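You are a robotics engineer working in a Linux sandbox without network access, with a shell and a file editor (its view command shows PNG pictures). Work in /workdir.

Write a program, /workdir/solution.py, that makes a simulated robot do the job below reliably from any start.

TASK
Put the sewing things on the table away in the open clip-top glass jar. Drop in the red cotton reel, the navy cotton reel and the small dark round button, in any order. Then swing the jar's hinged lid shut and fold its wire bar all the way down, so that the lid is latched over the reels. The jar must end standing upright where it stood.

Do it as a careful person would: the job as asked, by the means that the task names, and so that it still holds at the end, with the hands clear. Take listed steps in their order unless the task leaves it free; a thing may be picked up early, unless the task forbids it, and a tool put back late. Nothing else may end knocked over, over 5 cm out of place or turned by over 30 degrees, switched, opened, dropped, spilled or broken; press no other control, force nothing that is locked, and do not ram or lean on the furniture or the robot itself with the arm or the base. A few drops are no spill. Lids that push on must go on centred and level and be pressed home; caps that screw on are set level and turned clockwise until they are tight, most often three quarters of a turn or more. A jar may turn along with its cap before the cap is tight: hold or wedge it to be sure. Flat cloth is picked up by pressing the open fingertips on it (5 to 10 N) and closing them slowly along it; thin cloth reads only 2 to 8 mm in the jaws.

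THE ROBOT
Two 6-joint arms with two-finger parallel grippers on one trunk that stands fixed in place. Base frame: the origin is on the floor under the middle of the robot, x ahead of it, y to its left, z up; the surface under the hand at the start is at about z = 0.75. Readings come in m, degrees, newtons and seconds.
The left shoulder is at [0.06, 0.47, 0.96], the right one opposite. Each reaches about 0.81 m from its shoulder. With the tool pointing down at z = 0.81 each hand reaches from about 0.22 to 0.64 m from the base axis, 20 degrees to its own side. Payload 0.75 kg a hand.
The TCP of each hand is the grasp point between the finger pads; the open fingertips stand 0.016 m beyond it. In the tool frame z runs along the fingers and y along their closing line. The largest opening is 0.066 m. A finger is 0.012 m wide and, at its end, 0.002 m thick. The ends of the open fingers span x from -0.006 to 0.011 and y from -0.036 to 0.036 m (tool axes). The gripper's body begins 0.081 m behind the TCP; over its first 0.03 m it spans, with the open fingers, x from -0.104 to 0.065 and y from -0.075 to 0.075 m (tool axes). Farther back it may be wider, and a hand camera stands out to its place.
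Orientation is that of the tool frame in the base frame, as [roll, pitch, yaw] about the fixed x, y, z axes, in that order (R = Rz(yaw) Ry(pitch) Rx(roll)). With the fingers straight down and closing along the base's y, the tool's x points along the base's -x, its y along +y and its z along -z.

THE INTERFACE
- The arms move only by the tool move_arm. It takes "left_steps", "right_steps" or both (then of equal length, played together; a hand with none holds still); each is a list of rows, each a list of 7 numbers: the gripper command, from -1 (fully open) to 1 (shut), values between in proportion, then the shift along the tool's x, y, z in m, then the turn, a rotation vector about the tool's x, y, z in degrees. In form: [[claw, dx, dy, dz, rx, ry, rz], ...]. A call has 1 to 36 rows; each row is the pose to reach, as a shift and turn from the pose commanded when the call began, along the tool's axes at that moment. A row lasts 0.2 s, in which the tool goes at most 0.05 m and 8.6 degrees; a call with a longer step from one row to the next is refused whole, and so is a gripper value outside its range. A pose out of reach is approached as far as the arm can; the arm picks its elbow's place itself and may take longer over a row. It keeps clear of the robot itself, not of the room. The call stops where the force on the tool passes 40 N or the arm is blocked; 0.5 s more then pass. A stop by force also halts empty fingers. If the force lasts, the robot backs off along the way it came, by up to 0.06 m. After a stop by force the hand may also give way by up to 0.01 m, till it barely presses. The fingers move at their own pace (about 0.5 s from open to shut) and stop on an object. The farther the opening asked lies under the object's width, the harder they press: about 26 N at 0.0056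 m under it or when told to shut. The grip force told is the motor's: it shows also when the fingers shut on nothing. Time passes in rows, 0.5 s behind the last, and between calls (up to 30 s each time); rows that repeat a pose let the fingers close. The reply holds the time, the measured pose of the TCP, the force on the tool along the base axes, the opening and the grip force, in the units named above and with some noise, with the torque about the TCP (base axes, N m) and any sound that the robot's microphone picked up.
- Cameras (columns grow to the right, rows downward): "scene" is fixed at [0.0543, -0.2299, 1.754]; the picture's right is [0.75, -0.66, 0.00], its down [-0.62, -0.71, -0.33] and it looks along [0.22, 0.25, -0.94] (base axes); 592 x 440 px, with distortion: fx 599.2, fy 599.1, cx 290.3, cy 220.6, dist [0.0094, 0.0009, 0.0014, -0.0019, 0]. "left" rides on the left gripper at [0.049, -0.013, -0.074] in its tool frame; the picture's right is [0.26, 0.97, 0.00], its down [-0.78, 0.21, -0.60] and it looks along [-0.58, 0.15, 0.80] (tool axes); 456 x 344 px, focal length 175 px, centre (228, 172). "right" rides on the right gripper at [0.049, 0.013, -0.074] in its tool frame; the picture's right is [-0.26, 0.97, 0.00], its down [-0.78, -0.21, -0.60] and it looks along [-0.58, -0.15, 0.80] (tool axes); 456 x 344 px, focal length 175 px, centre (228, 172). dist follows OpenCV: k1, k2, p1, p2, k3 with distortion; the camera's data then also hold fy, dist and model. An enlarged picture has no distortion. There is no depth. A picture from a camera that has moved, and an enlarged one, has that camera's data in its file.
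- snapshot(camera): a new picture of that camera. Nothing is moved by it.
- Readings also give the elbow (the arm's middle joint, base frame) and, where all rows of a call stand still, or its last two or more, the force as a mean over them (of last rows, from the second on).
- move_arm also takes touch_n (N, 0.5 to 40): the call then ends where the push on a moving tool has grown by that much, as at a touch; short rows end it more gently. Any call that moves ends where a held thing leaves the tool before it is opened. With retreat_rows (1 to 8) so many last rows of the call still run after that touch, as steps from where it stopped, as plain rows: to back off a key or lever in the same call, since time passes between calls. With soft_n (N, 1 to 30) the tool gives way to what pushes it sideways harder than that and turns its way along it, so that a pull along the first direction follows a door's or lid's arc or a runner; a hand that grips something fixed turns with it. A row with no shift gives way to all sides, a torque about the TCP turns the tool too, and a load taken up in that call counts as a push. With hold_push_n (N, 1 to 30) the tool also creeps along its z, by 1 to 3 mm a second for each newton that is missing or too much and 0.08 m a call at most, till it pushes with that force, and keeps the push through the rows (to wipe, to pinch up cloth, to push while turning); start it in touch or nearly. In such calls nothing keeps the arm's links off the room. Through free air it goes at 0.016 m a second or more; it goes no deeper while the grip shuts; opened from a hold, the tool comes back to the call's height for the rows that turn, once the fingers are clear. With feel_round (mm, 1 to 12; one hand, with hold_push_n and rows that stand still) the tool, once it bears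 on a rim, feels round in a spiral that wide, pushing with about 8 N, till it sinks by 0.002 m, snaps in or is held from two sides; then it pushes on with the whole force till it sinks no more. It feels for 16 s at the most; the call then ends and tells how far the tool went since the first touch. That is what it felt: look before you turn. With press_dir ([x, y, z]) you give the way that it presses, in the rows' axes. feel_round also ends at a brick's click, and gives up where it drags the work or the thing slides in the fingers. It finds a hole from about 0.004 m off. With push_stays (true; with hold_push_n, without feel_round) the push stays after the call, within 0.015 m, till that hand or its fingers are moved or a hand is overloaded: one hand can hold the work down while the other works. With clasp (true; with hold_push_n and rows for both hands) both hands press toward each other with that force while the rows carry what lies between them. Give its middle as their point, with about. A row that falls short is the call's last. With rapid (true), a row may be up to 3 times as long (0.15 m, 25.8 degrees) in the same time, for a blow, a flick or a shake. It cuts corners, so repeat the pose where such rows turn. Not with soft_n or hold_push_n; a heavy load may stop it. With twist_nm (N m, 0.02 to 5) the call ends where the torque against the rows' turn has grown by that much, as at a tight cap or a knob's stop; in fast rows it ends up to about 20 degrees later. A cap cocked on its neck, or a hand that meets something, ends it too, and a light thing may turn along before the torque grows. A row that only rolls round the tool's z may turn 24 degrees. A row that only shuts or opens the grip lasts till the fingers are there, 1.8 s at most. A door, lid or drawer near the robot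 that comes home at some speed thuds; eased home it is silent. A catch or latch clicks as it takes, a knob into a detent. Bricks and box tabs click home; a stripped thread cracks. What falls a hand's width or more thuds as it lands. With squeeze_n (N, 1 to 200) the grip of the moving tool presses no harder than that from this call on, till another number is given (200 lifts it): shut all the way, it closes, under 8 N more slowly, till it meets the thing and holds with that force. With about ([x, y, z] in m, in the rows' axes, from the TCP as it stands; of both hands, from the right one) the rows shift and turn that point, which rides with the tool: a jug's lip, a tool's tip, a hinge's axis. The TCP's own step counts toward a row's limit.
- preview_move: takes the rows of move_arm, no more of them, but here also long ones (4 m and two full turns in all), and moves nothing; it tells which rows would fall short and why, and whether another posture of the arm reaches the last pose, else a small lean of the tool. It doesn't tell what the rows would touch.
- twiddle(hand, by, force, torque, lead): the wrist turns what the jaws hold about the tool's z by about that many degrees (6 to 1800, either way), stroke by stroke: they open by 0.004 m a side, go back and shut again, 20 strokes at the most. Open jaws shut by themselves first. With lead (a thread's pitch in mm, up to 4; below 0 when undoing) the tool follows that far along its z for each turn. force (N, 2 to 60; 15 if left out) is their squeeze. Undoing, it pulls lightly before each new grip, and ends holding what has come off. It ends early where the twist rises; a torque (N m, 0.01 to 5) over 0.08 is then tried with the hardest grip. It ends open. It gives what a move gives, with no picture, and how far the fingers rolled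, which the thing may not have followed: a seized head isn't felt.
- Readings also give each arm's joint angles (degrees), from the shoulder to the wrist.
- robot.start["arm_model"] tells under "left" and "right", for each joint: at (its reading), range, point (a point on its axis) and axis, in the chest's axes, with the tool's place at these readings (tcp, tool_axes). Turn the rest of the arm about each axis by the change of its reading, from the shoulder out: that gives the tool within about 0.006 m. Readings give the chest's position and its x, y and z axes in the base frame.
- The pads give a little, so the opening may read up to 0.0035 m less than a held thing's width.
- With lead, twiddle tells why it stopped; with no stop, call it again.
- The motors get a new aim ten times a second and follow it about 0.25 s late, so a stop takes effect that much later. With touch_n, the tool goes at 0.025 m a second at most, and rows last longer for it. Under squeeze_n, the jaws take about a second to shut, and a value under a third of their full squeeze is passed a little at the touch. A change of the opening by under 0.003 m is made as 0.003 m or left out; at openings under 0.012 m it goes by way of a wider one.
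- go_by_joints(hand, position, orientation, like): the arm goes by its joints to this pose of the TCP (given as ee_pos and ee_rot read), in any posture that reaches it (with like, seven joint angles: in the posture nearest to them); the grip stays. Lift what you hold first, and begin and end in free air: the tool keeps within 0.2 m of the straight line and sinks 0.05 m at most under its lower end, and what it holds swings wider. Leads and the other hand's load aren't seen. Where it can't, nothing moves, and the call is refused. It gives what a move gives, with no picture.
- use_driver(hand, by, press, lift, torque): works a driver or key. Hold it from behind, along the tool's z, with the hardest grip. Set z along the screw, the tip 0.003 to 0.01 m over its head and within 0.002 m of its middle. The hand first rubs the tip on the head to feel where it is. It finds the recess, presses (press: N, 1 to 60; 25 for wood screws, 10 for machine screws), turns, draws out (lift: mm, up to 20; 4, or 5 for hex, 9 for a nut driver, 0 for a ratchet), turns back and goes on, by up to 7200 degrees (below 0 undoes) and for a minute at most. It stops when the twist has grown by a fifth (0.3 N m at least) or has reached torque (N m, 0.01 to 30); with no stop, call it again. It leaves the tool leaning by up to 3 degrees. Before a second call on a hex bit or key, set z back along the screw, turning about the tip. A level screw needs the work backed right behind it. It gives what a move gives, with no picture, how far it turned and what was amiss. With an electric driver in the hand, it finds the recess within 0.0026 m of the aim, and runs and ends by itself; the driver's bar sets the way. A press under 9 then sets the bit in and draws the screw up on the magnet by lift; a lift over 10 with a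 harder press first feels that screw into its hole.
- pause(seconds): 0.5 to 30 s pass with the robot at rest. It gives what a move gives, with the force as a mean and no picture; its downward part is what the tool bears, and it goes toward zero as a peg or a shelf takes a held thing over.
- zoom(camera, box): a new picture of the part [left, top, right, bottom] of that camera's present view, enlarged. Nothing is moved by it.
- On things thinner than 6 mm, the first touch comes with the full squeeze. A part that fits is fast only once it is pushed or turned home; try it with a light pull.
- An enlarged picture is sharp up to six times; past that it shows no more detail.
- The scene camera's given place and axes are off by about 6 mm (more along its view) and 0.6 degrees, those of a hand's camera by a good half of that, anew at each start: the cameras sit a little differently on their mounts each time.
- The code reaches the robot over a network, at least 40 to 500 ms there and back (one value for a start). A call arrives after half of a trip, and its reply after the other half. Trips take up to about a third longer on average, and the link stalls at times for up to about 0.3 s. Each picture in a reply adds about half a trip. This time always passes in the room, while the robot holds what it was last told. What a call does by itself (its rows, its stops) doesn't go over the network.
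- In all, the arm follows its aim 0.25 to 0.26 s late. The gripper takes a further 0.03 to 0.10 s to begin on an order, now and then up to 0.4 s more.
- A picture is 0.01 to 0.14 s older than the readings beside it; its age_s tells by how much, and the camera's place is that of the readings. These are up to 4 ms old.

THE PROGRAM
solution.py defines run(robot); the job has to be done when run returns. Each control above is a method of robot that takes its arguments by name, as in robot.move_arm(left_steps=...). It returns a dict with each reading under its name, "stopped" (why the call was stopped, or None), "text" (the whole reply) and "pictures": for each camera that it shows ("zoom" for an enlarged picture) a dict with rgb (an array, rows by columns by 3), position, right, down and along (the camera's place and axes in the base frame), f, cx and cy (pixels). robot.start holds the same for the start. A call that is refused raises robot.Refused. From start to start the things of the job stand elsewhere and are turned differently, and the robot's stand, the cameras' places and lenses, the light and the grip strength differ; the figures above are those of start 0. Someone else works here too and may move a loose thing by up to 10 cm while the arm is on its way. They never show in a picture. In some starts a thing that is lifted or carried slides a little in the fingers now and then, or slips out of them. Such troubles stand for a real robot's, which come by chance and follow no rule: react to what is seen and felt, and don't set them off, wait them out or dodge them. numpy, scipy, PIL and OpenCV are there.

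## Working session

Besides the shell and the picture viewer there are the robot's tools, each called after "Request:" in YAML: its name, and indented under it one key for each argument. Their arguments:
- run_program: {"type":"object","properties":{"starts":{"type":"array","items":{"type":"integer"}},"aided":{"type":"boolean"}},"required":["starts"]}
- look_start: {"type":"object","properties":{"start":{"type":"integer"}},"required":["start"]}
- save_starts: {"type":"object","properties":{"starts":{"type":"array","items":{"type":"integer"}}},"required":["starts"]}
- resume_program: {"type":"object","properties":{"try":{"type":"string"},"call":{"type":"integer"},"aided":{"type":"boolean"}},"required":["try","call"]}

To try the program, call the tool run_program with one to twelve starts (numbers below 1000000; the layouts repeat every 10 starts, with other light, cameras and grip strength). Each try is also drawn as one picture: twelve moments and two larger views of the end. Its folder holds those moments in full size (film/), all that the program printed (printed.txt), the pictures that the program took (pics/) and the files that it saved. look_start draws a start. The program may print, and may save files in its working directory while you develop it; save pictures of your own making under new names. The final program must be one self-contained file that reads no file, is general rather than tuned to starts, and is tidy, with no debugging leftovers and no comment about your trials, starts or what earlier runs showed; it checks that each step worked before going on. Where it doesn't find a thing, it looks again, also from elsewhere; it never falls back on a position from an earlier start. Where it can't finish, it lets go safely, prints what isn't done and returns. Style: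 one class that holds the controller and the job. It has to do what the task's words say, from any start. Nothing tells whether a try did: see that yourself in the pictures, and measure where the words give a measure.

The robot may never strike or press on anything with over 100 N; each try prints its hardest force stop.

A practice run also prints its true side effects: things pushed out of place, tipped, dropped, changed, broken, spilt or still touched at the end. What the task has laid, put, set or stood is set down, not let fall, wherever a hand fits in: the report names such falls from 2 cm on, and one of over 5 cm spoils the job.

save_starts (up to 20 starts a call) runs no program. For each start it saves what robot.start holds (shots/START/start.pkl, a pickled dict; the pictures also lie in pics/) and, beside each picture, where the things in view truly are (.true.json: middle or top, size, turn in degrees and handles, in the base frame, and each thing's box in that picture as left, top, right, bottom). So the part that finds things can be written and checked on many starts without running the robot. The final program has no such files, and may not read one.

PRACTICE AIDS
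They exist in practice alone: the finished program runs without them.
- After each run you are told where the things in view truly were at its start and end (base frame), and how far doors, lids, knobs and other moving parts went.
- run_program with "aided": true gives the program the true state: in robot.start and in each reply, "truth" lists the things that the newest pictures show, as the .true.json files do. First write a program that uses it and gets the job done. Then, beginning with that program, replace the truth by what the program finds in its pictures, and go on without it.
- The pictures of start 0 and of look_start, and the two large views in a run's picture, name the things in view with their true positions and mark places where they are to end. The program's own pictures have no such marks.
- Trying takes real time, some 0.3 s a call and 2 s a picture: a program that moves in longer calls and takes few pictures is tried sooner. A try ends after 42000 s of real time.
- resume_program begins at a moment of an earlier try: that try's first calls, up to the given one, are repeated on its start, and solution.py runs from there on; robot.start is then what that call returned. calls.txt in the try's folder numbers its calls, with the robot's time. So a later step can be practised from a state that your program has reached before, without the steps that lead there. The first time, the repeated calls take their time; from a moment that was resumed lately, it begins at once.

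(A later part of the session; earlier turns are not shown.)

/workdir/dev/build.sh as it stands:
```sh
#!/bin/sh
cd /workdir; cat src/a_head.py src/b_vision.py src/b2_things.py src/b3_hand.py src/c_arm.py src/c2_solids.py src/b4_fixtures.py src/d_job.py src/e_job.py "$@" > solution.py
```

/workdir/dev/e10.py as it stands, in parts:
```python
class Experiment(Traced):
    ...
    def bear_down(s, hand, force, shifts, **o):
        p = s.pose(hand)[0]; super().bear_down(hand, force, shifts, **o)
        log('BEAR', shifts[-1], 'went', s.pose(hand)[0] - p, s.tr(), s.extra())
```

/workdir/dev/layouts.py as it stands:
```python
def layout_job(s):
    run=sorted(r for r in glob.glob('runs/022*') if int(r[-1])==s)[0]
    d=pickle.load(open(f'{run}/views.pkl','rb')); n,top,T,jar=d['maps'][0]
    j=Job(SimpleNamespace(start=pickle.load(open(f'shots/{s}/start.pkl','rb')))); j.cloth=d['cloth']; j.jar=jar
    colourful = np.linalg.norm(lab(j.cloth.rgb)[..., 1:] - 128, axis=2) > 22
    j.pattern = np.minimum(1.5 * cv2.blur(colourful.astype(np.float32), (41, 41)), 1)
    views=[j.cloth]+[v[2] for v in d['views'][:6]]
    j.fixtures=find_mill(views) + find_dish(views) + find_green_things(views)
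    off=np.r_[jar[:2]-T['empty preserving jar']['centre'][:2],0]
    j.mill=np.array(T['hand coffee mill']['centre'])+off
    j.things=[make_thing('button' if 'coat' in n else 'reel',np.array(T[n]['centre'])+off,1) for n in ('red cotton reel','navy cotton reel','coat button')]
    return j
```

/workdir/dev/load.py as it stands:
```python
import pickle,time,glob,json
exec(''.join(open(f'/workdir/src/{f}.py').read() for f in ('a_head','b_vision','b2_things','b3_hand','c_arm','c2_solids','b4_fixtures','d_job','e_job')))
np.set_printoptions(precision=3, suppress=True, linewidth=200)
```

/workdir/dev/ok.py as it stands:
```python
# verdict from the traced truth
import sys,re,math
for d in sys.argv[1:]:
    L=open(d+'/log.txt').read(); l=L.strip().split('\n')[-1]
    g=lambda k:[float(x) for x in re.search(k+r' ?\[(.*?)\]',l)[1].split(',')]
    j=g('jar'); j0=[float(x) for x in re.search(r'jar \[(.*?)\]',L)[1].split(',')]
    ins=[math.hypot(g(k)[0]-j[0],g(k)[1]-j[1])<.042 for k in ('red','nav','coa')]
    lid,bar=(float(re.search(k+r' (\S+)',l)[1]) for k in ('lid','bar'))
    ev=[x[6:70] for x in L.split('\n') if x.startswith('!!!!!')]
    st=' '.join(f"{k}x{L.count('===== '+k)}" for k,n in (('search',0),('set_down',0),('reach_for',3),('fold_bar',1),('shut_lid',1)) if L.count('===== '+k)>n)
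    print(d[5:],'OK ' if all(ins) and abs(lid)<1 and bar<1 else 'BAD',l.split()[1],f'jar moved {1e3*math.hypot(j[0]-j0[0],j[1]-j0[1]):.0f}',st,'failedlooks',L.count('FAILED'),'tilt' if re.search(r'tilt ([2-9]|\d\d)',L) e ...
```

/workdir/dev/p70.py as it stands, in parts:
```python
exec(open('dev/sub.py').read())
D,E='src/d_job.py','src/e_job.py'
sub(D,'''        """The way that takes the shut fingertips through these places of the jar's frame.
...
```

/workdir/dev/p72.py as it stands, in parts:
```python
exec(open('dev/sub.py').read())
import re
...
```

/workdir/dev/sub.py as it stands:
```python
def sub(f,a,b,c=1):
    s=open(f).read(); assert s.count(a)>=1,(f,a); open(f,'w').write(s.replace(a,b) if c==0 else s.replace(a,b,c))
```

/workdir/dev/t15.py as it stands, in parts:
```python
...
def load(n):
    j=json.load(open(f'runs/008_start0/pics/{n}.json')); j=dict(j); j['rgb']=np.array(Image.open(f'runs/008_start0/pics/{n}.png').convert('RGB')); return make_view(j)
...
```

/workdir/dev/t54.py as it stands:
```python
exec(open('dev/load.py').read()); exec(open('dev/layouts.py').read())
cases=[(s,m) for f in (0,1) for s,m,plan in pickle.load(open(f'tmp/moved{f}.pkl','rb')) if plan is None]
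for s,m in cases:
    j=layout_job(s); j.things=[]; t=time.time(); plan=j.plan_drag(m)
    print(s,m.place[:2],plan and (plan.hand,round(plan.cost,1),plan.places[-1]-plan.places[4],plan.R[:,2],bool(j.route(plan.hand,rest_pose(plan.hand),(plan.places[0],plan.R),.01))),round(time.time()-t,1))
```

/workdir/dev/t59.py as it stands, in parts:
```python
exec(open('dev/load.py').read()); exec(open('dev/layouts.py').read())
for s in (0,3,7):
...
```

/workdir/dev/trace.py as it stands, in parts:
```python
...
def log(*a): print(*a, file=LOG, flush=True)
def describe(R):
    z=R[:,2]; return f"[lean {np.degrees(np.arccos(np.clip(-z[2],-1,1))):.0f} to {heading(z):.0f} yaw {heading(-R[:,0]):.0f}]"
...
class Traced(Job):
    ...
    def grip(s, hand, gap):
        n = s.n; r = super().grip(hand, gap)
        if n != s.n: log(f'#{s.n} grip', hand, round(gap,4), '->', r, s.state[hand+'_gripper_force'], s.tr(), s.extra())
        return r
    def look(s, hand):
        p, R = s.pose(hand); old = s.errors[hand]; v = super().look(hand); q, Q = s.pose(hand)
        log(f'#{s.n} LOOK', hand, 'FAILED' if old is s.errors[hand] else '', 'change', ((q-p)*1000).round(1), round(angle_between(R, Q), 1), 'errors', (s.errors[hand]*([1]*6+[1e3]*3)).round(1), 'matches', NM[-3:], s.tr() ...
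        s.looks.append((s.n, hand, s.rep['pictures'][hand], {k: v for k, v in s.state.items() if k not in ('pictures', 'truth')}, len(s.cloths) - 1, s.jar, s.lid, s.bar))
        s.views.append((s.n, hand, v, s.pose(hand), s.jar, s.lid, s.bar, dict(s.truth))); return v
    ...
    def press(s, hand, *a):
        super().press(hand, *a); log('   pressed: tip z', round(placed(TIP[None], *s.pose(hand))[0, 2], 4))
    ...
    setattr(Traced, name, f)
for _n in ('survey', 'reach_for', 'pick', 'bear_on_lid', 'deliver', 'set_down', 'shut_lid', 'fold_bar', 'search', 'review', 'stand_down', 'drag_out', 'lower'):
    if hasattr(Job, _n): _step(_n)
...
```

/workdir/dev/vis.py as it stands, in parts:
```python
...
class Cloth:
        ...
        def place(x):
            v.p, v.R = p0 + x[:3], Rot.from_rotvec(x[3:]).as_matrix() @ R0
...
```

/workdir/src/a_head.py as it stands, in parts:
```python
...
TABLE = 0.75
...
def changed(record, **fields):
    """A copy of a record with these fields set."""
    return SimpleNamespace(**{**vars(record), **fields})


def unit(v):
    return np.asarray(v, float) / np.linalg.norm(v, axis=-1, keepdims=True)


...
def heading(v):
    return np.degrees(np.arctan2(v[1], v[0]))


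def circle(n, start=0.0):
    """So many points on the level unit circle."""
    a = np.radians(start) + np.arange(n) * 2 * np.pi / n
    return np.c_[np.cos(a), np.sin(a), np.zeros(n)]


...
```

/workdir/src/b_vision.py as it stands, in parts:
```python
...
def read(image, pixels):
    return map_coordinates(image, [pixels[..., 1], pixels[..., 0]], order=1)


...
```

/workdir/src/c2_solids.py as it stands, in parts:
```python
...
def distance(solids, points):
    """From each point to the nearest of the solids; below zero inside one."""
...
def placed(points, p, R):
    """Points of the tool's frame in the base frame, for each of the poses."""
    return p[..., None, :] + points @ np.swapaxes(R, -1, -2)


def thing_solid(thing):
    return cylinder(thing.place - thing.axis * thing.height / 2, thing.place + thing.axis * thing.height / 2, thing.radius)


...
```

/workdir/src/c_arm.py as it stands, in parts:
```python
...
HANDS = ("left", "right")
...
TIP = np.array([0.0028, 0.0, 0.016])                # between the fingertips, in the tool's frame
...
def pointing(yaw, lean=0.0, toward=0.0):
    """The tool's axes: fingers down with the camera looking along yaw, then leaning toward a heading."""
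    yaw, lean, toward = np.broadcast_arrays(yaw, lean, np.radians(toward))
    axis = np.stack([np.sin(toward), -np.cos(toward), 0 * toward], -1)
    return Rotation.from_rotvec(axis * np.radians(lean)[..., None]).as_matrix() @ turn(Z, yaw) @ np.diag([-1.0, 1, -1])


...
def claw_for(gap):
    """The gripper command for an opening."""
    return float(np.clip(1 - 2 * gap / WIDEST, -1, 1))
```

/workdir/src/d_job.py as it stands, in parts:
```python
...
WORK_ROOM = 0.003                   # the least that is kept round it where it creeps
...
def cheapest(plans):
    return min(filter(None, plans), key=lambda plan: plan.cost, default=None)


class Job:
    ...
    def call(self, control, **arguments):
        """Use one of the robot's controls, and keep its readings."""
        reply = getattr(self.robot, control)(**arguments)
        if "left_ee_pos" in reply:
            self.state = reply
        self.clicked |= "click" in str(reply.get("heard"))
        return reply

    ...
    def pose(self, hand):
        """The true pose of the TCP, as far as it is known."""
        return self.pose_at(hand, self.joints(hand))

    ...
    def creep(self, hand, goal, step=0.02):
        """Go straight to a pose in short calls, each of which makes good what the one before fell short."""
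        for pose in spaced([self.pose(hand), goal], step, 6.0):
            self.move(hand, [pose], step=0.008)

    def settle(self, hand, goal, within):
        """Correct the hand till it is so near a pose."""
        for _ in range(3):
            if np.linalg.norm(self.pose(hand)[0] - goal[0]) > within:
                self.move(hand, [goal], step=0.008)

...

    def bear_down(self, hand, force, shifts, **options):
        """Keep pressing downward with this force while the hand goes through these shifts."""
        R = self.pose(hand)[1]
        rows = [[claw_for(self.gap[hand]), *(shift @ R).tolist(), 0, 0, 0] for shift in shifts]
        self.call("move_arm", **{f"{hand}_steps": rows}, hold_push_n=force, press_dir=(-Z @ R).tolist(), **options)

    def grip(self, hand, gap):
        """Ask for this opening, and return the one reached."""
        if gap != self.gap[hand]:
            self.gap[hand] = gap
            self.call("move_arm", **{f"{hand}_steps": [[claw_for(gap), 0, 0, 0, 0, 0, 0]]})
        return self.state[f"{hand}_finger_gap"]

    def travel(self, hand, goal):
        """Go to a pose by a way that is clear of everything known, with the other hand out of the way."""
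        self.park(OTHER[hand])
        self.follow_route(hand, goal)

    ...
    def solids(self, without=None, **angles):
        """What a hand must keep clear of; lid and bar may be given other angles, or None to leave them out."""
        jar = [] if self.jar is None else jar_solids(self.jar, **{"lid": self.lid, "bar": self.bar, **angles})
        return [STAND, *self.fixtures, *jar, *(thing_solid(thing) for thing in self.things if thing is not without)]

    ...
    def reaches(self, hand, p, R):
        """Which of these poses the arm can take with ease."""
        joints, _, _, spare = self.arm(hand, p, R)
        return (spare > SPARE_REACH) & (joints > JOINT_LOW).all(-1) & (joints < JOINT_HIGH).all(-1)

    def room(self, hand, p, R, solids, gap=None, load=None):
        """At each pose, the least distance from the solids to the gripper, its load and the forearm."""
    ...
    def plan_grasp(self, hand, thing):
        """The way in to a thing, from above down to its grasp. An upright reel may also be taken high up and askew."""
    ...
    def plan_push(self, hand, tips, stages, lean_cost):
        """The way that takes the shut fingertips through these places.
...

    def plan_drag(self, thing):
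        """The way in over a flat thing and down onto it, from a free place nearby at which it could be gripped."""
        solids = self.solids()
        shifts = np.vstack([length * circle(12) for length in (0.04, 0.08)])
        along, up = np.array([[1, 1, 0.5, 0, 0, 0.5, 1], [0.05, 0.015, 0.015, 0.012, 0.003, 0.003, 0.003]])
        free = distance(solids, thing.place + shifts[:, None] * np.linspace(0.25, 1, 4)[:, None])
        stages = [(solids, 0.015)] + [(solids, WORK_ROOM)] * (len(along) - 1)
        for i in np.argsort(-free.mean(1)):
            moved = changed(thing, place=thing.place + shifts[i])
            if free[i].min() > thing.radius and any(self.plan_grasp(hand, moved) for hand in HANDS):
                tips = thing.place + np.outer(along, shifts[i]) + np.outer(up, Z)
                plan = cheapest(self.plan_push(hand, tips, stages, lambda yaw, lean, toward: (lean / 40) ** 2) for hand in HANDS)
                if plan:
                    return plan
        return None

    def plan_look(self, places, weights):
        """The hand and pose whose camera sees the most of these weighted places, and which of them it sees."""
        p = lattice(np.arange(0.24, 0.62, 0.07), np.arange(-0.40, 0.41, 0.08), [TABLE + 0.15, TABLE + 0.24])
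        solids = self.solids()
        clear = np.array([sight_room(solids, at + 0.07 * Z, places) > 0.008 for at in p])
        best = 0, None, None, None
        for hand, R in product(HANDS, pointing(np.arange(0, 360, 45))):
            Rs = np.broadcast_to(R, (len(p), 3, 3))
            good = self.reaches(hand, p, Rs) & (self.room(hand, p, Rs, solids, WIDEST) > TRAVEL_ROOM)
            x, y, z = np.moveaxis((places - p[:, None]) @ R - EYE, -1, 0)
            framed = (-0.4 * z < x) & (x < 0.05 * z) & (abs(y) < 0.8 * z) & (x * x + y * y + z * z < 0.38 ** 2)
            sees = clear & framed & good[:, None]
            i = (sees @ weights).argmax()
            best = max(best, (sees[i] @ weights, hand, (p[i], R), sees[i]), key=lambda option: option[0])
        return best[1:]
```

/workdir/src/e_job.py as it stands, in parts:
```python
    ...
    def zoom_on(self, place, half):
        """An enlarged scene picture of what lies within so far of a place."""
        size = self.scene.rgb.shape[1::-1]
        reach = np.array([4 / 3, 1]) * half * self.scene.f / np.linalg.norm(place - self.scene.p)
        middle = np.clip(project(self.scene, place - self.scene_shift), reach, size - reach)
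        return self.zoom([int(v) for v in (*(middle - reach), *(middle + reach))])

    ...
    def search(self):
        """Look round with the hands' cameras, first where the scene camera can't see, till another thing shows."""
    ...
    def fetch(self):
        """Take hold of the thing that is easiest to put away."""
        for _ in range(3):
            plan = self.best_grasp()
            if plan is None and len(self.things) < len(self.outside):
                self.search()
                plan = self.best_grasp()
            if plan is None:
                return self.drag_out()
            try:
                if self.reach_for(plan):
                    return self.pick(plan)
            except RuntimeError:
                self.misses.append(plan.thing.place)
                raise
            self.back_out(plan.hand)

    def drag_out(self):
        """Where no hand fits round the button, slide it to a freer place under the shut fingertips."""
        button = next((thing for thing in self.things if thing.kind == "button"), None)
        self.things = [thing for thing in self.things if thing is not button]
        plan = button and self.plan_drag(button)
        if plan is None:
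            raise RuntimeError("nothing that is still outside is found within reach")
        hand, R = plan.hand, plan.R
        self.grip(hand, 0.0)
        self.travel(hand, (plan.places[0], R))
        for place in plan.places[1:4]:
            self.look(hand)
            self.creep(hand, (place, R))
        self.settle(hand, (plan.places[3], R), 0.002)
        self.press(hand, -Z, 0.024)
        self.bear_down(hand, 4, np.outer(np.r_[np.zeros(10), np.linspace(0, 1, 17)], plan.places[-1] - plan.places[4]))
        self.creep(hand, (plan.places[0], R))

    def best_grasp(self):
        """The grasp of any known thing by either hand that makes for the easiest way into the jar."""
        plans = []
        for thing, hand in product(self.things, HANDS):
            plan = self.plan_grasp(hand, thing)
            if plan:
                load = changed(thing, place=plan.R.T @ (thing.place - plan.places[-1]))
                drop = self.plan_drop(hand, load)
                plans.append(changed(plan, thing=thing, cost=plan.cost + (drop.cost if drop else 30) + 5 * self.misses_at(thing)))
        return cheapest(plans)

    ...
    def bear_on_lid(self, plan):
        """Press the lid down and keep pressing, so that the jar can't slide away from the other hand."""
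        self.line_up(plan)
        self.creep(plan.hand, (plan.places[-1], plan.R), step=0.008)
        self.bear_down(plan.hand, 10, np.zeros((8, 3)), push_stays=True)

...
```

```bash
cd /workdir && cat > dev/e11.py <<'EOF'

class Experiment(Traced):
    """drags the button about in the open, in many ways"""
    def fetch(s):
        if not any(t.kind == 'button' for t in s.things): s.search()
        b = next(t for t in s.things if t.kind == 'button'); s.things = [t for t in s.things if t is not b]
        rng = np.random.default_rng(int(abs(s.state['time_s']) * 1000)); solids = s.solids()
        true = lambda: np.array(s.truth['coat button']['centre']); off = b.place - true(); home = b.place.copy(); last = None
        for k in range(16):
            at = true() + off; at[2] = TABLE + .0025
            mode = ('top', 'rake')[k % 2]
            for _ in range(300):
                d = .05 * circle(1, rng.uniform(0, 360))[0]
                if distance(solids, at + d) < .06 or np.linalg.norm(at + d - home) > .07 or at[0] + d[0] < .25: continue
                lean, rel, spin = rng.choice([24, 48]), rng.choice([0, 90, 180]), rng.choice([0, 90]); h = last or rng.choice(HANDS)
                toward = heading(d) + rel * rng.choice([-1, 1]); R = pointing(toward + spin + rng.choice([0, 180]), lean, toward)
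                start = at - (mode == 'rake') * .021 * unit(d)
                ps = np.array([start + .05 * Z, start + .013 * Z, start, at + d]) - R @ TIP; Rs = np.array([R] * 4)
                if s.reaches(h, ps, Rs).all() and s.room(h, ps, Rs, solids, 0.0).min() > .008: break
                if _ > 200: last = None
            else: continue
            last = h; force = 3 if mode == 'rake' else rng.choice([3, 8])
            s.grip(h, 0.0); s.travel(h, (ps[0], R)); s.look(h); s.creep(h, (ps[1], R)); s.look(h); s.settle(h, (ps[1], R), .002); a = true()
            s.press(h, -Z, .026); z = placed(TIP[None], *s.pose(h))[0]
            if mode == 'top': s.bear_down(h, int(force), np.outer(np.r_[np.zeros(10), np.linspace(0, 1, 17)], d))
            else: s.creep(h, (s.pose(h)[0] + at + d - start - .015 * unit(d), R), step=.01)
            p = s.pose(h)[0]; s.creep(h, (p + .012 * Z - .005 * unit(d) * (mode == 'rake'), R)); s.creep(h, (p + .06 * Z, R), step=.03); s.zoom_on(at, .1)
            m = true() - a
            log('DRAG', mode, h, f'lean {lean} rel {rel} spin {spin} F {force} tip', ((z - start) * 1e3).round(0), f'along {m @ unit(d) * 1e3:.0f} across {np.cross(unit(d), m)[2] * 1e3:.0f}', 'tilt', s.truth['coat button']['tilt'])
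            if 20 < s.truth['coat button']['tilt'] < 160: break
        s.done = True
EOF
dev/build.sh dev/trace.py dev/e11.py
```

```text
(no output)
```

Request:
run_program:
  starts: [81,77,78]
  aided: true

```text
start 81: the program ran to its end; ended at 269 s after 200 calls; force stops 1, the hardest at 40 N; side effects: coat button is still touched; picture: runs/026_start81/film.png
truly, at the start (base frame, m): red cotton reel middle [0.451, 0.134, 0.767], turned 7.0 degrees; empty preserving jar middle [0.362, 0.001, 0.82], turned 36.0 degrees; navy cotton reel middle [0.441, -0.121, 0.767], turned -107.0 degrees; coat button middle [0.256, -0.166, 0.752], turned -126.0 degrees; empty preserving jar lid middle [0.316, 0.065, 0.932], turned to 115.0 degrees (shut 0.0, open 115.0); empty preserving jar clip middle [0.404, -0.056, 0.888], turned to 110.0 degrees (shut 0.0, open 110.0); coffee mill crank middle [0.65, 0.157, 0.944], turned to -0.0 degrees (shut 0.0, open 360.0); sponge middle [0.48, 0.3, 0.766]
truly, at the end (base frame, m): red cotton reel middle [0.451, 0.134, 0.767], turned 7.0 degrees; empty preserving jar middle [0.362, 0.001, 0.82], turned 36.0 degrees; navy cotton reel middle [0.441, -0.121, 0.767], turned -107.0 degrees; coat button middle [0.321, -0.2, 0.823], turned -30.0 degrees; empty preserving jar lid middle [0.316, 0.065, 0.932], turned to 115.0 degrees (shut 0.0, open 115.0); empty preserving jar clip middle [0.404, -0.056, 0.888], turned to 110.0 degrees (shut 0.0, open 110.0); sponge middle [0.48, 0.3, 0.766]; hand coffee mill middle [0.65, 0.1, 0.833], turned 0.0 degrees
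truly, parts that move: empty preserving jar lid turns from 0 (shut) to 115 (open) degrees: 115 at the start, 115 to 115 on the way, 115 at the end; empty preserving jar clip turns from 0 (shut) to 110 (open) degrees: 110 at the start, 110 to 110 on the way, 110 at the end; coffee mill crank turns from 0 (shut) to 360 (open) degrees: -0 at the start, -0 to -0 on the way, -0 at the end; nutcracker lever turns from 0 (shut) to 85 (open) degrees: 85 at the start, 85 to 85 on the way, 85 at the end
Setback: the right arm was stopped: stopped in row 3 (right hand): the force on the tool passed its limit at 40 N (the readings are from after the stop); the commanded pose is now the measured one.

start 77: the program ran to its end; ended at 563 s after 395 calls; force stops 3, the hardest at 40 N; side effects: coat button is still touched; picture: runs/026_start77/film.png
truly, at the start (base frame, m): red cotton reel middle [0.31, 0.339, 0.767], turned 39.0 degrees; empty preserving jar middle [0.415, 0.153, 0.82], turned -154.0 degrees; navy cotton reel middle [0.355, -0.216, 0.767], turned 8.0 degrees; coat button middle [0.275, 0.137, 0.752], turned 100.0 degrees; empty preserving jar lid middle [0.449, 0.082, 0.932], turned to 115.0 degrees (shut 0.0, open 115.0); empty preserving jar clip middle [0.384, 0.217, 0.888], turned to 110.0 degrees (shut 0.0, open 110.0); coffee mill crank middle [0.6, 0.207, 0.944], turned to -0.0 degrees (shut 0.0, open 360.0); sponge middle [0.43, 0.35, 0.766]
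truly, at the end (base frame, m): red cotton reel middle [0.31, 0.339, 0.767], turned 39.0 degrees; empty preserving jar middle [0.415, 0.153, 0.82], turned -154.0 degrees; navy cotton reel middle [0.355, -0.216, 0.767], turned 8.0 degrees; coat button middle [0.273, 0.115, 0.821], turned 108.0 degrees; empty preserving jar lid middle [0.449, 0.082, 0.932], turned to 115.0 degrees (shut 0.0, open 115.0); empty preserving jar clip middle [0.384, 0.217, 0.888], turned to 110.0 degrees (shut 0.0, open 110.0); sponge middle [0.43, 0.35, 0.766]; coffee mill drawer middle [0.6, 0.125, 0.792], turned 0.0 degrees; hand coffee mill middle [0.6, 0.15, 0.833], turned 0.0 degrees; coffee mill crank middle [0.6, 0.207, 0.944], turned to -0.0 degrees (shut 0.0, open 360.0); walnut middle [0.6, 0.325, 0.769], turned 0.0 degrees; walnut middle [0.578, 0.362, 0.769], turned -120.0 degrees; walnut dish middle [0.6, 0.35, 0.768], turned -90.0 degrees; walnut middle [0.622, 0.363, 0.769], turned 120.0 degrees
truly, parts that move: empty preserving jar lid turns from 0 (shut) to 115 (open) degrees: 115 at the start, 115 to 115 on the way, 115 at the end; empty preserving jar clip turns from 0 (shut) to 110 (open) degrees: 110 at the start, 110 to 110 on the way, 110 at the end; coffee mill crank turns from 0 (shut) to 360 (open) degrees: -0 at the start, -0 to -0 on the way, -0 at the end; nutcracker lever turns from 0 (shut) to 85 (open) degrees: 85 at the start, 85 to 85 on the way, 85 at the end
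Setback: the left arm was stopped: stopped in row 2 (left hand): the force on the tool passed its limit at 40 N (the readings are from after the stop); the commanded pose is now the measured one.

start 78: the program ran to its end; ended at 528 s after 362 calls; force stops 0; side effects: none; picture: runs/026_start78/film.png
truly, at the start (base frame, m): red cotton reel middle [0.351, 0.202, 0.767], turned 69.0 degrees; empty preserving jar middle [0.322, 0.044, 0.82], turned -30.0 degrees; navy cotton reel middle [0.379, -0.145, 0.767], turned -4.0 degrees; coat button middle [0.443, -0.07, 0.752], turned 55.0 degrees; empty preserving jar lid middle [0.361, 0.113, 0.932], turned to 115.0 degrees (shut 0.0, open 115.0); empty preserving jar clip middle [0.287, -0.018, 0.888], turned to 110.0 degrees (shut 0.0, open 110.0); coffee mill crank middle [0.6, 0.157, 0.944], turned to -0.0 degrees (shut 0.0, open 360.0); sponge middle [0.43, 0.3, 0.766]; hand coffee mill middle [0.6, 0.1, 0.833], turned 0.0 degrees; coffee mill drawer middle [0.6, 0.075, 0.792], turned 0.0 degrees; walnut middle [0.578, 0.312, 0.769], turned -120.0 degrees; walnut middle [0.6, 0.275, 0.769], turned 0.0 degrees; walnut dish middle [0.6, 0.3, 0.768], turned -90.0 degrees
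truly, at the end (base frame, m): red cotton reel middle [0.351, 0.202, 0.767], turned 69.0 degrees; empty preserving jar middle [0.322, 0.044, 0.82], turned -30.0 degrees; navy cotton reel middle [0.379, -0.145, 0.767], turned -4.0 degrees; coat button middle [0.46, -0.086, 0.752], turned -170.0 degrees; empty preserving jar lid middle [0.361, 0.113, 0.932], turned to 115.0 degrees (shut 0.0, open 115.0); empty preserving jar clip middle [0.287, -0.018, 0.888], turned to 110.0 degrees (shut 0.0, open 110.0); coffee mill drawer middle [0.6, 0.075, 0.792], turned 0.0 degrees; hand coffee mill middle [0.6, 0.1, 0.833], turned 0.0 degrees; coffee mill crank middle [0.6, 0.157, 0.944], turned to -0.0 degrees (shut 0.0, open 360.0); teaspoon middle [0.791, -0.01, 0.754], turned -10.0 degrees; sponge middle [0.43, 0.3, 0.766]; walnut middle [0.6, 0.275, 0.769], turned 0.0 degrees; walnut dish middle [0.6, 0.3, 0.768], turned -90.0 degrees; walnut middle [0.578, 0.312, 0.769], turned -120.0 degrees; walnut middle [0.622, 0.313, 0.769], turned 120.0 degrees
truly, parts that move: empty preserving jar lid turns from 0 (shut) to 115 (open) degrees: 115 at the start, 115 to 115 on the way, 115 at the end; empty preserving jar clip turns from 0 (shut) to 110 (open) degrees: 110 at the start, 110 to 110 on the way, 110 at the end; coffee mill crank turns from 0 (shut) to 360 (open) degrees: -0 at the start, -0 to -0 on the way, -0 at the end; nutcracker lever turns from 0 (shut) to 85 (open) degrees: 85 at the start, 85 to 85 on the way, 85 at the end
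```

```bash
cd /workdir && grep -h "^DRAG\|!!!!!" runs/026*/log.txt | sort -k2,2 -k5,5n -k7,7n -k9,9n | cut -c1-140
```

```text
DRAG rake left lean 24 rel 0 spin 0 F 3 tip [ 1. -1.  2.] along 50 across -0 tilt 0
DRAG rake right lean 24 rel 0 spin 0 F 3 tip [ 3.  2. 19.] along 115 across 70 tilt 180
DRAG rake left lean 24 rel 0 spin 90 F 3 tip [ 2. -0.  0.] along 49 across -1 tilt 0
DRAG rake right lean 24 rel 0 spin 90 F 3 tip [ 0. -1.  0.] along 50 across -4 tilt 0
DRAG rake right lean 24 rel 0 spin 90 F 3 tip [ 1.  0. -0.] along 50 across 1 tilt 0
DRAG rake right lean 24 rel 0 spin 90 F 3 tip [-0. -0.  1.] along 48 across -0 tilt 0
DRAG rake right lean 24 rel 90 spin 90 F 3 tip [1. 0. 0.] along 53 across 11 tilt 180
DRAG rake left lean 24 rel 180 spin 0 F 3 tip [ 1. -0.  2.] along 56 across -1 tilt 0
DRAG rake right lean 24 rel 180 spin 0 F 3 tip [ 3.  3. 11.] along 0 across 0 tilt 180
DRAG rake right lean 24 rel 180 spin 0 F 3 tip [-0. -0.  8.] along 56 across -0 tilt 68
DRAG rake left lean 24 rel 180 spin 90 F 3 tip [-0.  1.  0.] along 53 across 3 tilt 0
DRAG rake right lean 24 rel 180 spin 90 F 3 tip [ 0. -1.  0.] along 47 across -1 tilt 180
DRAG rake right lean 48 rel 0 spin 90 F 3 tip [-1.  0.  1.] along 52 across 0 tilt 180
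DRAG rake right lean 48 rel 0 spin 90 F 3 tip [1. 0. 1.] along 46 across 1 tilt 0
DRAG rake right lean 48 rel 90 spin 90 F 3 tip [ 1.  1. -0.] along 53 across 9 tilt 0
DRAG rake right lean 48 rel 90 spin 90 F 3 tip [-0.  0. -1.] along 54 across -1 tilt 0
DRAG rake right lean 48 rel 90 spin 90 F 3 tip [1. 0. 7.] along 55 across -2 tilt 18
DRAG rake left lean 48 rel 180 spin 0 F 3 tip [-1.  2.  4.] along 55 across -0 tilt 0
DRAG top left lean 24 rel 0 spin 0 F 3 tip [-1. -0.  7.] along 42 across 2 tilt 0
DRAG top right lean 24 rel 0 spin 0 F 3 tip [-0. -2.  7.] along 43 across 1 tilt 0
DRAG top right lean 24 rel 0 spin 0 F 8 tip [-1.  1. 13.] along 47 across -6 tilt 0
DRAG top right lean 24 rel 0 spin 0 F 8 tip [1. 0. 7.] along 46 across -1 tilt 0
DRAG top right lean 24 rel 90 spin 90 F 8 tip [2. 2. 6.] along 47 across 3 tilt 180
DRAG top right lean 24 rel 180 spin 0 F 3 tip [2. 2. 7.] along 45 across -5 tilt 180
DRAG top right lean 24 rel 180 spin 0 F 8 tip [-1.  1.  6.] along 47 across 2 tilt 0
DRAG top right lean 24 rel 180 spin 0 F 8 tip [1. 1. 7.] along 40 across -3 tilt 0
DRAG top left lean 24 rel 180 spin 90 F 3 tip [-1.  1.  4.] along 44 across 1 tilt 0
DRAG top right lean 24 rel 180 spin 90 F 3 tip [-0. -0.  5.] along 42 across -1 tilt 180
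DRAG top right lean 24 rel 180 spin 90 F 3 tip [1. 1. 4.] along 50 across -4 tilt 0
DRAG top left lean 48 rel 0 spin 0 F 8 tip [ 1. -1.  9.] along -6 across 0 tilt 0
DRAG top right lean 48 rel 0 spin 0 F 8 tip [-0.  1. 11.] along 12 across -3 tilt 74
DRAG top right lean 48 rel 0 spin 0 F 8 tip [-1.  2.  8.] along -3 across 2 tilt 0
DRAG top left lean 48 rel 180 spin 0 F 3 tip [ 0. -0.  9.] along 5 across 1 tilt 0
DRAG top left lean 48 rel 180 spin 0 F 3 tip [ 3. -3.  9.] along -4 across 3 tilt 0
DRAG top right lean 48 rel 180 spin 0 F 8 tip [-0.  2.  8.] along -2 across -6 tilt 0
DRAG top right lean 48 rel 180 spin 0 F 8 tip [2. 0. 8.] along -5 across -4 tilt 180
DRAG top right lean 48 rel 180 spin 90 F 3 tip [-1.  1.  5.] along 37 across 7 tilt 18
DRAG top right lean 48 rel 180 spin 90 F 3 tip [3. 1. 4.] along 43 across 2 tilt 18
DRAG top right lean 48 rel 180 spin 90 F 8 tip [ 0. -0.  5.] along 32 across -3 tilt 20
```

```bash
cd /workdir && for s in 81 77; do grep  "^DRAG\|!!!!!\|STOPPED\|BEAR" runs/026_start$s/log.txt | tail -12 | cut -c1-190; echo; done
```

```text
DRAG top right lean 24 rel 180 spin 0 F 8 tip [-1.  1.  6.] along 47 across 2 tilt 0
#68 t97 mv r1 [ 0.3159 -0.166   0.7683] err [ 3.9 -7.9  0.2] 1.0 F 3 gap 0.0 coa[0.298,-0.155,0.752]/0 STOPPED:stopped in row 3 (right hand): the force on the tool passed its limit at 40 N (
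DRAG top right lean 24 rel 0 spin 0 F 3 tip [-0. -2.  7.] along 43 across 1 tilt 0
DRAG rake right lean 48 rel 0 spin 90 F 3 tip [1. 0. 1.] along 46 across 1 tilt 0
DRAG top right lean 24 rel 180 spin 90 F 3 tip [1. 1. 4.] along 50 across -4 tilt 0
DRAG rake right lean 48 rel 90 spin 90 F 3 tip [ 1.  1. -0.] along 53 across 9 tilt 0
DRAG top right lean 48 rel 180 spin 90 F 3 tip [3. 1. 4.] along 43 across 2 tilt 18
DRAG rake right lean 24 rel 180 spin 0 F 3 tip [-0. -0.  8.] along 56 across -0 tilt 68

DRAG rake left lean 24 rel 180 spin 0 F 3 tip [ 1. -0.  2.] along 56 across -1 tilt 0
DRAG top left lean 48 rel 0 spin 0 F 8 tip [ 1. -1.  9.] along -6 across 0 tilt 0
DRAG rake left lean 24 rel 0 spin 0 F 3 tip [ 1. -1.  2.] along 50 across -0 tilt 0
DRAG top left lean 48 rel 180 spin 0 F 3 tip [ 3. -3.  9.] along -4 across 3 tilt 0
#238 t346 mv l1 [0.2539 0.1545 0.7709] err [-4.7 15.8 -0.1] 1.9 F 6 gap 0.0  STOPPED:stopped in row 2 (left hand): the force on the tool passed its limit at 40 N (the readings are from after
DRAG top right lean 48 rel 180 spin 0 F 8 tip [-0.  2.  8.] along -2 across -6 tilt 0
DRAG rake left lean 24 rel 180 spin 90 F 3 tip [-0.  1.  0.] along 53 across 3 tilt 0
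DRAG top right lean 48 rel 0 spin 0 F 8 tip [-1.  2.  8.] along -3 across 2 tilt 0
DRAG rake right lean 24 rel 0 spin 90 F 3 tip [ 1.  0. -0.] along 50 across 1 tilt 0
DRAG top right lean 48 rel 180 spin 90 F 3 tip [-1.  1.  5.] along 37 across 7 tilt 18
DRAG rake right lean 48 rel 90 spin 90 F 3 tip [1. 0. 7.] along 55 across -2 tilt 18
DRAG top right lean 48 rel 0 spin 0 F 8 tip [-0.  1. 11.] along 12 across -3 tilt 74
```

```bash
cd /workdir && cat > dev/p73.py <<'EOF'
exec(open('dev/sub.py').read())
D,E='src/d_job.py','src/e_job.py'
def cut(f,a,b,new):
    s=open(f).read(); i=s.index(a); j=s.index(b,i); open(f,'w').write(s[:i]+new+s[j:])
cut(D,'    def plan_drag(','    def plan_look(','''    def plan_rake(self, thing):
        """The way in over a flat thing, down behind it, and along the cloth with it to a place where it can be gripped."""
        solids = self.solids(without=thing)
        shifts = np.vstack([length * circle(16) for length in (0.04, 0.07)])
        free = distance(solids, thing.place + shifts[:, None] * np.linspace(0.25, 1, 4)[:, None])
        stages = [(self.solids(), 0.015)] + [(self.solids(), WORK_ROOM)] * 3 + [(solids, WORK_ROOM)] * 2
        for i in np.argsort(-free.mean(1)):
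            behind = thing.place - (thing.radius + 0.009) * unit(shifts[i])
            tips = behind + np.outer([1, 0.5, 0, 0, 0.5, 1], shifts[i]) + np.outer([0.05, 0.02, 0.013, 0, 0, 0], Z)
            moved = changed(thing, place=thing.place + shifts[i])
            if (free[i].min() > thing.radius and distance(solids, behind) > 0.008
                    and any(self.plan_grasp(hand, moved) for hand in HANDS)):
                plan = cheapest(self.plan_push(hand, tips, stages, lambda yaw, lean, toward: (lean / 40) ** 2) for hand in HANDS)
                if plan:
                    return plan
        return None

''')
cut(E,'    def drag_out(','    def best_grasp(','''    def rake_out(self):
        """Where no hand fits round the button, push it to a freer place with the shut fingertips."""
        button = next((thing for thing in self.things if thing.kind == "button"), None)
        plan = button and self.plan_rake(button)
        if plan is None:
            raise RuntimeError("nothing that is still outside is found within reach")
        hand, R = plan.hand, plan.R
        self.misses.append(button.place)
        self.grip(hand, 0.0)
        self.travel(hand, (plan.places[0], R))
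        for place in plan.places[1:3]:
            self.look(hand)
            self.creep(hand, (place, R))
        self.settle(hand, (plan.places[2], R), 0.002)
        self.press(hand, -Z, 0.024)
        skim = self.pose(hand)[0] + 0.0015 * Z
        self.creep(hand, (skim + plan.places[-1] - plan.places[3], R), step=0.008)
        self.creep(hand, (plan.places[0], R))

''')
sub(E,'self.drag_out()','self.rake_out()')
cut(D,'    def bear_down(','    def grip(','')
sub(E,'''        self.bear_down(plan.hand, 10, np.zeros((8, 3)), push_stays=True)''','''        self.call("move_arm", **{f"{plan.hand}_steps": [[claw_for(0.0), 0, 0, 0, 0, 0, 0]] * 8},
                  hold_push_n=10, press_dir=(plan.R.T @ -Z).tolist(), push_stays=True)''')
sub('dev/trace.py',"'drag_out'","'rake_out'")
sub('dev/t54.py',"j.things=[]; t=time.time(); plan=j.plan_drag(m)","j.things=[m]; t=time.time(); plan=j.plan_rake(m)")
sub('dev/t54.py',"plan.places[4]","plan.places[3]")
EOF
python dev/p73.py; python dev/t54.py
```

```text
3 [0.204 0.062] ('left', np.float64(7.9), array([ 0.027, -0.065,  0.   ]), array([-0.518, -0.533, -0.669]), True) 5.9
3 [0.224 0.013] ('left', np.float64(4.9), array([0.027, 0.065, 0.   ]), array([-0.002,  0.139, -0.99 ]), True) 75.4
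3 [ 0.333 -0.008] None 44.5
4 [0.307 0.018] None 50.5
4 [ 0.217 -0.035] ('right', np.float64(6.3), array([ 0.027, -0.065,  0.   ]), array([-0.222,  0.163, -0.961]), True) 48.3
4 [ 0.289 -0.024] None 73.5
4 [0.304 0.005] None 33.7
6 [0.226 0.109] None 54.9
```

```bash
cd /workdir && sed -i 's/(thing.radius + 0.009) \* unit(shifts\[i\])/(thing.radius + 0.014) * unit(shifts[i])/' src/d_job.py && python dev/t54.py
```

```text
3 [0.204 0.062] ('left', np.float64(5.5), array([ 0.027, -0.065,  0.   ]), array([-0.518, -0.533, -0.669]), True) 4.3
3 [0.224 0.013] ('left', np.float64(6.2), array([0.028, 0.028, 0.   ]), array([-0.135, -0.241, -0.961]), True) 48.6
3 [ 0.333 -0.008] ('right', np.float64(8.6), array([ 0.  , -0.07,  0.  ]), array([ 0.518,  0.533, -0.669]), True) 9.5
4 [0.307 0.018] None 40.2
4 [ 0.217 -0.035] ('right', np.float64(5.0), array([ 0.027, -0.065,  0.   ]), array([-0.222,  0.163, -0.961]), True) 40.6
4 [ 0.289 -0.024] ('right', np.float64(7.3), array([-0.028,  0.028,  0.   ]), array([ 0.082,  0.739, -0.669]), True) 25.3
4 [0.304 0.005] None 38.0
6 [0.226 0.109] None 63.0
```

```bash
cd /workdir && cat > dev/t60.py <<'EOF'
exec(open('dev/load.py').read()); exec(open('dev/layouts.py').read())
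cases=[(s,m) for f in (0,1) for s,m,plan in pickle.load(open(f'tmp/moved{f}.pkl','rb')) if plan is None]
for s,m in [cases[i] for i in (3,6,7)]:
    j=layout_job(s); j.things=[m]; pg=j.plan_grasp; j.plan_grasp=lambda *a:True; t=time.time(); plan=j.plan_rake(m)
    if plan:
        d=plan.places[-1]-plan.places[3]; print(s,m.place[:2],plan.hand,round(plan.cost,1),d,[[bool(pg(h,changed(m,place=m.place+L*unit(d)))) for h in HANDS] for L in (.04,.07,.1)],round(time.time()-t))
    else: print(s,m.place,None)
EOF
python dev/t60.py
```

```text
4 [0.307 0.018 0.752] None
4 [0.304 0.005 0.752] None
6 [0.226 0.109 0.752] None
```

```bash
cd /workdir && cat > dev/e10.py <<'EOF'

class Experiment(Traced):
    """first rakes the button into a tight spot"""
    made = False
    def fetch(s):
        if s.made: return super().fetch()
        if not any(t.kind == 'button' for t in s.things): s.search()
        b = next(t for t in s.things if t.kind == 'button'); keep = s.things; s.things = [t for t in s.things if t is not b]
        rng = np.random.default_rng(int(abs(s.state['time_s']) * 1000)); solids = s.solids(); s.made = True
        for _ in range(400):
            d = rng.uniform(.03, .09) * circle(1, rng.uniform(0, 360))[0]; m = changed(b, place=b.place + d)
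            free = distance(solids, b.place + d * np.linspace(0, 1, 9)[:, None])
            if free.min() < .024 or free[-1] > .05 or any(s.plan_grasp(h, m) for h in HANDS): continue
            a = b.place - .026 * unit(d); e = m.place - .016 * unit(d)
            tips = np.array([a + .05 * Z, a + .02 * Z, a + .013 * Z, a, (a + e) / 2, e])
            plan = cheapest(s.plan_push(h, tips, [(solids, .015)] + [(solids + [thing_solid(b)], .003)] * 3 + [(solids, .003)] * 2, lambda y, l, t: (l / 40) ** 2) for h in HANDS)
            if plan: break
        else: log('NO TIGHT SPOT'); return
        log('TIGHT', b.place, m.place, plan.hand, describe(plan.R)); s.things = keep
        s.plan_rake = lambda t: plan
        try: s.rake_out()
        finally: del s.plan_rake
EOF
dev/build.sh dev/trace.py dev/e10.py
```

```text
(no output)
```

Request:
run_program:
  starts: [74,83]
  aided: true

```text
start 74: the program ran to its end; ended at 699 s after 409 calls; force stops 0; side effects: none; picture: runs/027_start74/film.png
truly, at the start (base frame, m): red cotton reel middle [0.213, 0.151, 0.767], turned 43.0 degrees; empty preserving jar middle [0.374, -0.011, 0.82], turned 54.0 degrees; navy cotton reel middle [0.409, -0.224, 0.767], turned 48.0 degrees; coat button middle [0.242, 0.067, 0.752], turned 150.0 degrees; empty preserving jar lid middle [0.31, 0.035, 0.932], turned to 115.0 degrees (shut 0.0, open 115.0); empty preserving jar clip middle [0.431, -0.052, 0.888], turned to 110.0 degrees (shut 0.0, open 110.0); coffee mill crank middle [0.6, 0.157, 0.944], turned to -0.0 degrees (shut 0.0, open 360.0); sponge middle [0.43, 0.3, 0.766]; hand coffee mill middle [0.6, 0.1, 0.833], turned 0.0 degrees; coffee mill drawer middle [0.6, 0.075, 0.792],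 turned 0.0 degrees
truly, at the end (base frame, m): red cotton reel middle [0.364, -0.029, 0.776], turned 172.0 degrees; empty preserving jar middle [0.374, -0.011, 0.82], turned 55.0 degrees; empty preserving jar lid middle [0.374, -0.011, 0.899], turned to -0.0 degrees (shut 0.0, open 115.0); empty preserving jar clip middle [0.418, -0.043, 0.858], turned to 0.2 degrees (shut 0.0, open 110.0); sponge middle [0.43, 0.3, 0.766]; coffee mill crank middle [0.6, 0.157, 0.944], turned to -0.0 degrees (shut 0.0, open 360.0)
truly, parts that move: empty preserving jar lid turns from 0 (shut) to 115 (open) degrees: 115 at the start, -0 to 115 on the way, -0 at the end; empty preserving jar clip turns from 0 (shut) to 110 (open) degrees: 110 at the start, 0.2 to 110 on the way, 0.2 at the end; coffee mill crank turns from 0 (shut) to 360 (open) degrees: -0 at the start, -0 to -0 on the way, -0 at the end; nutcracker lever turns from 0 (shut) to 85 (open) degrees: 85 at the start, 85 to 85 on the way, 85 at the end

start 83: the program ran to its end; ended at 430 s after 263 calls; force stops 1, the hardest at 40 N; side effects: none; picture: runs/027_start83/film.png
truly, at the start (base frame, m): red cotton reel middle [0.488, 0.147, 0.767], turned -35.0 degrees; empty preserving jar middle [0.41, -0.008, 0.82], turned 76.0 degrees; navy cotton reel middle [0.586, -0.204, 0.767], turned -148.0 degrees; coat button middle [0.272, -0.028, 0.752], turned 87.0 degrees; empty preserving jar lid middle [0.334, 0.011, 0.932], turned to 115.0 degrees (shut 0.0, open 115.0); empty preserving jar clip middle [0.479, -0.025, 0.888], turned to 110.0 degrees (shut 0.0, open 110.0)
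truly, at the end (base frame, m): empty preserving jar middle [0.41, -0.008, 0.82], turned 76.0 degrees; empty preserving jar lid middle [0.41, -0.008, 0.899], turned to -0.0 degrees (shut 0.0, open 115.0); empty preserving jar clip middle [0.462, -0.021, 0.858], turned to 0.2 degrees (shut 0.0, open 110.0); sponge middle [0.53, 0.3, 0.766]
truly, parts that move: empty preserving jar lid turns from 0 (shut) to 115 (open) degrees: 115 at the start, -0 to 115 on the way, -0 at the end; empty preserving jar clip turns from 0 (shut) to 110 (open) degrees: 110 at the start, 0.2 to 110 on the way, 0.2 at the end; coffee mill crank turns from 0 (shut) to 360 (open) degrees: -0 at the start, -0 to -0 on the way, -0 at the end
Setback: the right arm was stopped: stopped in row 2 (right hand): the force on the tool passed its limit at 40 N (the readings are from after the stop); the commanded pose is now the measured one.
```

```bash
cd /workdir && python dev/ok.py runs/027*; for s in 74 83; do grep  "TIGHT\|!!!!!\|STOPPED\|===== r[ea][ak]\|== search\|SEEN.*button', a" runs/027_start$s/log.txt | sed "s/('reel'[^)]*)[^)]*)//g" | cut -c1-130; echo; done
```

```text
027_start74 OK  409 jar moved 0  failedlooks 0  []
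027_start83 OK  263 jar moved 0  failedlooks 0  ['rake_out the right arm was stopped: stopped in row 2 (right hand']
SEEN [, , ('button', array([0.2376, 0.0678]), 0.57)] 9 ['reel', 'reel', 'button'] 
TIGHT [0.2376 0.0678 0.7525] [0.2145 0.0135 0.7525] left [lean 32 to -126 yaw 104]
===== rake_out #35
SEEN [, , ('button', array([0.2126, 0.019 ]), 0.56)] 9 ['reel', 'reel', 'button'] 
===== reach_for #73 right reel cost 4.1
SEEN [, ('button', array([0.2126, 0.019 ]), 0.56)] 9 ['reel', 'reel', 'button'] 
===== reach_for #111 left reel cost 4.9
SEEN [('button', array([0.2126, 0.019 ]), 0.55)] 9 ['reel', 'button'] 
===== rake_out #152
SEEN [('button', array([0.2097, 0.0498]), 0.55)] 9 ['button'] 
===== rake_out #186
SEEN [('button', array([0.2097, 0.0498]), 0.55)] 9 ['button'] 
===== rake_out #218
SEEN [('button', array([0.2097, 0.0498]), 0.55)] 9 ['button'] 
===== rake_out #253
SEEN [('button', array([0.2336, 0.1056]), 0.73)] 9 ['button'] 
===== reach_for #290 left button cost 7.6

SEEN [, , ('button', array([ 0.2717, -0.0326]), 0.64)] 8 ['reel', 'reel', 'button'] 
TIGHT [ 0.2717 -0.0326  0.7525] [0.3187 0.0069 0.7525] right [lean 48 to 91 yaw -9]
===== rake_out #34
#52 t92 mv r1 [ 0.2689 -0.0511  0.7637] err [-1.7  2.2  3.2] 0.6 F 3 gap 0.0 coa[0.278,-0.018,0.752]/0 STOPPED:stopped in row 2 (r
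!!!!! rake_out the right arm was stopped: stopped in row 2 (right hand): the force on the tool passed its limit at 40 N (the readi
SEEN [, , ('button', array([ 0.2767, -0.0226]), 0.32)] 8 ['reel', 'reel', 'button'] 
===== reach_for #62 right reel cost 5.3
SEEN [, ('button', array([ 0.2767, -0.0226]), 0.31)] 8 ['reel', 'reel', 'button'] 
===== reach_for #105 left reel cost 5.4
SEEN [('button', array([ 0.2767, -0.0226]), 0.31)] 8 ['reel', 'button'] 
===== reach_for #145 right button cost 9.4
```

```bash
cd /workdir && sed -n '/rake_out #186/,/review/p' runs/027_start74/log.txt | cut -c1-135; sed -n '/rake_out #34/,/review/p' runs/027_start83/log.txt | tail -11 | cut -c1-135
```

```text
===== rake_out #186
TRAVEL left [0.2276 0.0962 0.8177] [lean 24 to -126 yaw 172]
#188 t352 mv l31 [0.2109 0.1765 0.8634] err [-2.7  0.4  0.2] 0.2 F 7 gap 0.0  
#189 t354 mv l5 [0.2276 0.0962 0.8177] err [-1.4  1.4 -1.1] 0.4 F 13 gap 0.0  
#190 LOOK left  change [ 0.9  0.6 -0.2] 0.1 errors [ 0.2 -0.8  1.2 -1.1  0.2  3.1  4.9 -2.6  2.2] matches [136, 304, 283] 
#191 t356 mv l1 [0.2228 0.0867 0.8068] err [ 0.7  0.5 -0.8] 0.2 F 13 gap 0.0  
#192 t357 mv l1 [0.2185 0.0753 0.7972] err [-0.3  0.1 -1.2] 0.3 F 13 gap 0.0  
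#193 t358 mv l1 [0.2142 0.0638 0.7877] err [ 0.4 -0.4  0.9] 0.1 F 14 gap 0.0  
#194 LOOK left  change [-0.3 -0.4 -0.3] 0.1 errors [ 0.2 -0.8  1.2 -1.2  0.3  3.2  4.9 -2.7  2. ] matches [62, 175, 203] 
#195 t361 mv l1 [0.2075 0.0473 0.7845] err [ 1.4  0.2 -1. ] 0.5 F 13 gap 0.0  
#196 t362 mv l1 [0.2008 0.0315 0.7807] err [-0.2  1.4 -1.2] 0.2 F 13 gap 0.0  
#197 t363 mv l1 [0.2006 0.0328 0.7774] err [-0.4 -1.1  1.5] 0.5 F 12 gap 0.0  
#198 t364 mv l1 [0.2006 0.0328 0.7769] err [-0.2 -0.5 -0.4] 0.5 F 14 gap 0.0  
#199 t365 mv l1 [0.2006 0.0328 0.7746] err [-0.4 -1.2  2.3] 0.3 F 5 gap 0.0  
   pressed: tip z 0.7617
#200 t366 mv l1 [0.2032 0.0388 0.777 ] err [-1.4  0.5 -2.5] 0.5 F 18 gap 0.0  
#201 t367 mv l1 [0.2062 0.046  0.7772] err [ 0.8 -1.   0.5] 0.2 F 18 gap 0.0  
#202 t368 mv l1 [0.2092 0.0532 0.7774] err [0.1 0.9 0.8] 0.3 F 14 gap 0.0  
#203 t369 mv l1 [0.2122 0.0604 0.7775] err [ 0.9 -0.4 -0.6] 0.1 F 17 gap 0.0  
#204 t370 mv l1 [0.2151 0.0675 0.7777] err [-0.6 -1.1  0.6] 0.2 F 16 gap 0.0  
#205 t371 mv l1 [0.2181 0.0747 0.7779] err [ 1.1  1.  -1.1] 0.2 F 17 gap 0.0  
#206 t372 mv l1 [0.2211 0.0819 0.778 ] err [1.  1.6 0.8] 0.4 F 17 gap 0.0  
#207 t373 mv l1 [0.2241 0.0891 0.7782] err [-0.9 -0.4 -0.1] 0.4 F 17 gap 0.0  
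#208 t374 mv l1 [0.227  0.0963 0.7784] err [-1.3 -0.9 -0.6] 0.4 F 16 gap 0.0  
#209 t375 mv l1 [0.2267 0.0958 0.7977] err [-1.1  2.7 -0.8] 0.4 F 10 gap 0.0  
#210 t377 mv l1 [0.2276 0.0962 0.8177] err [ 0.1 -0.  -0.2] 0.3 F 11 gap 0.0  
===== review #210
#45 t84 mv r1 [ 0.2553 -0.0623  0.7699] err [1.1 0.7 0. ] 0.5 F 7 gap 0.0  
#46 t85 mv r1 [ 0.2553 -0.0623  0.768 ] err [-0.6  0.7  0.8] 0.1 F 11 gap 0.0  
#47 t86 mv r1 [ 0.2553 -0.0623  0.7668] err [-1.1  0.2  1.1] 0.4 F 11 gap 0.0  
#48 t87 mv r1 [ 0.2553 -0.0623  0.7659] err [ 0.1 -0.6 -0.1] 0.2 F 14 gap 0.0  
#49 t88 mv r1 [ 0.2553 -0.0623  0.7637] err [ 0.7 -0.2 -0.4] 0.5 F 13 gap 0.0  
#50 t89 mv r1 [ 0.2553 -0.0623  0.7613] err [1.4 1.  2.1] 0.7 F 10 gap 0.0  
   pressed: tip z 0.7533
#51 t90 mv r1 [ 0.2628 -0.0562  0.7635] err [-2.8 -1.4 -0.2] 0.5 F 21 gap 0.0  
#52 t92 mv r1 [ 0.2689 -0.0511  0.7637] err [-1.7  2.2  3.2] 0.6 F 3 gap 0.0 coa[0.278,-0.018,0.752]/0 STOPPED:stopped in row 2 (right 
!!!!! rake_out the right arm was stopped: stopped in row 2 (right hand): the force on the tool passed its limit at 40 N (the readings a
===== review #52
```

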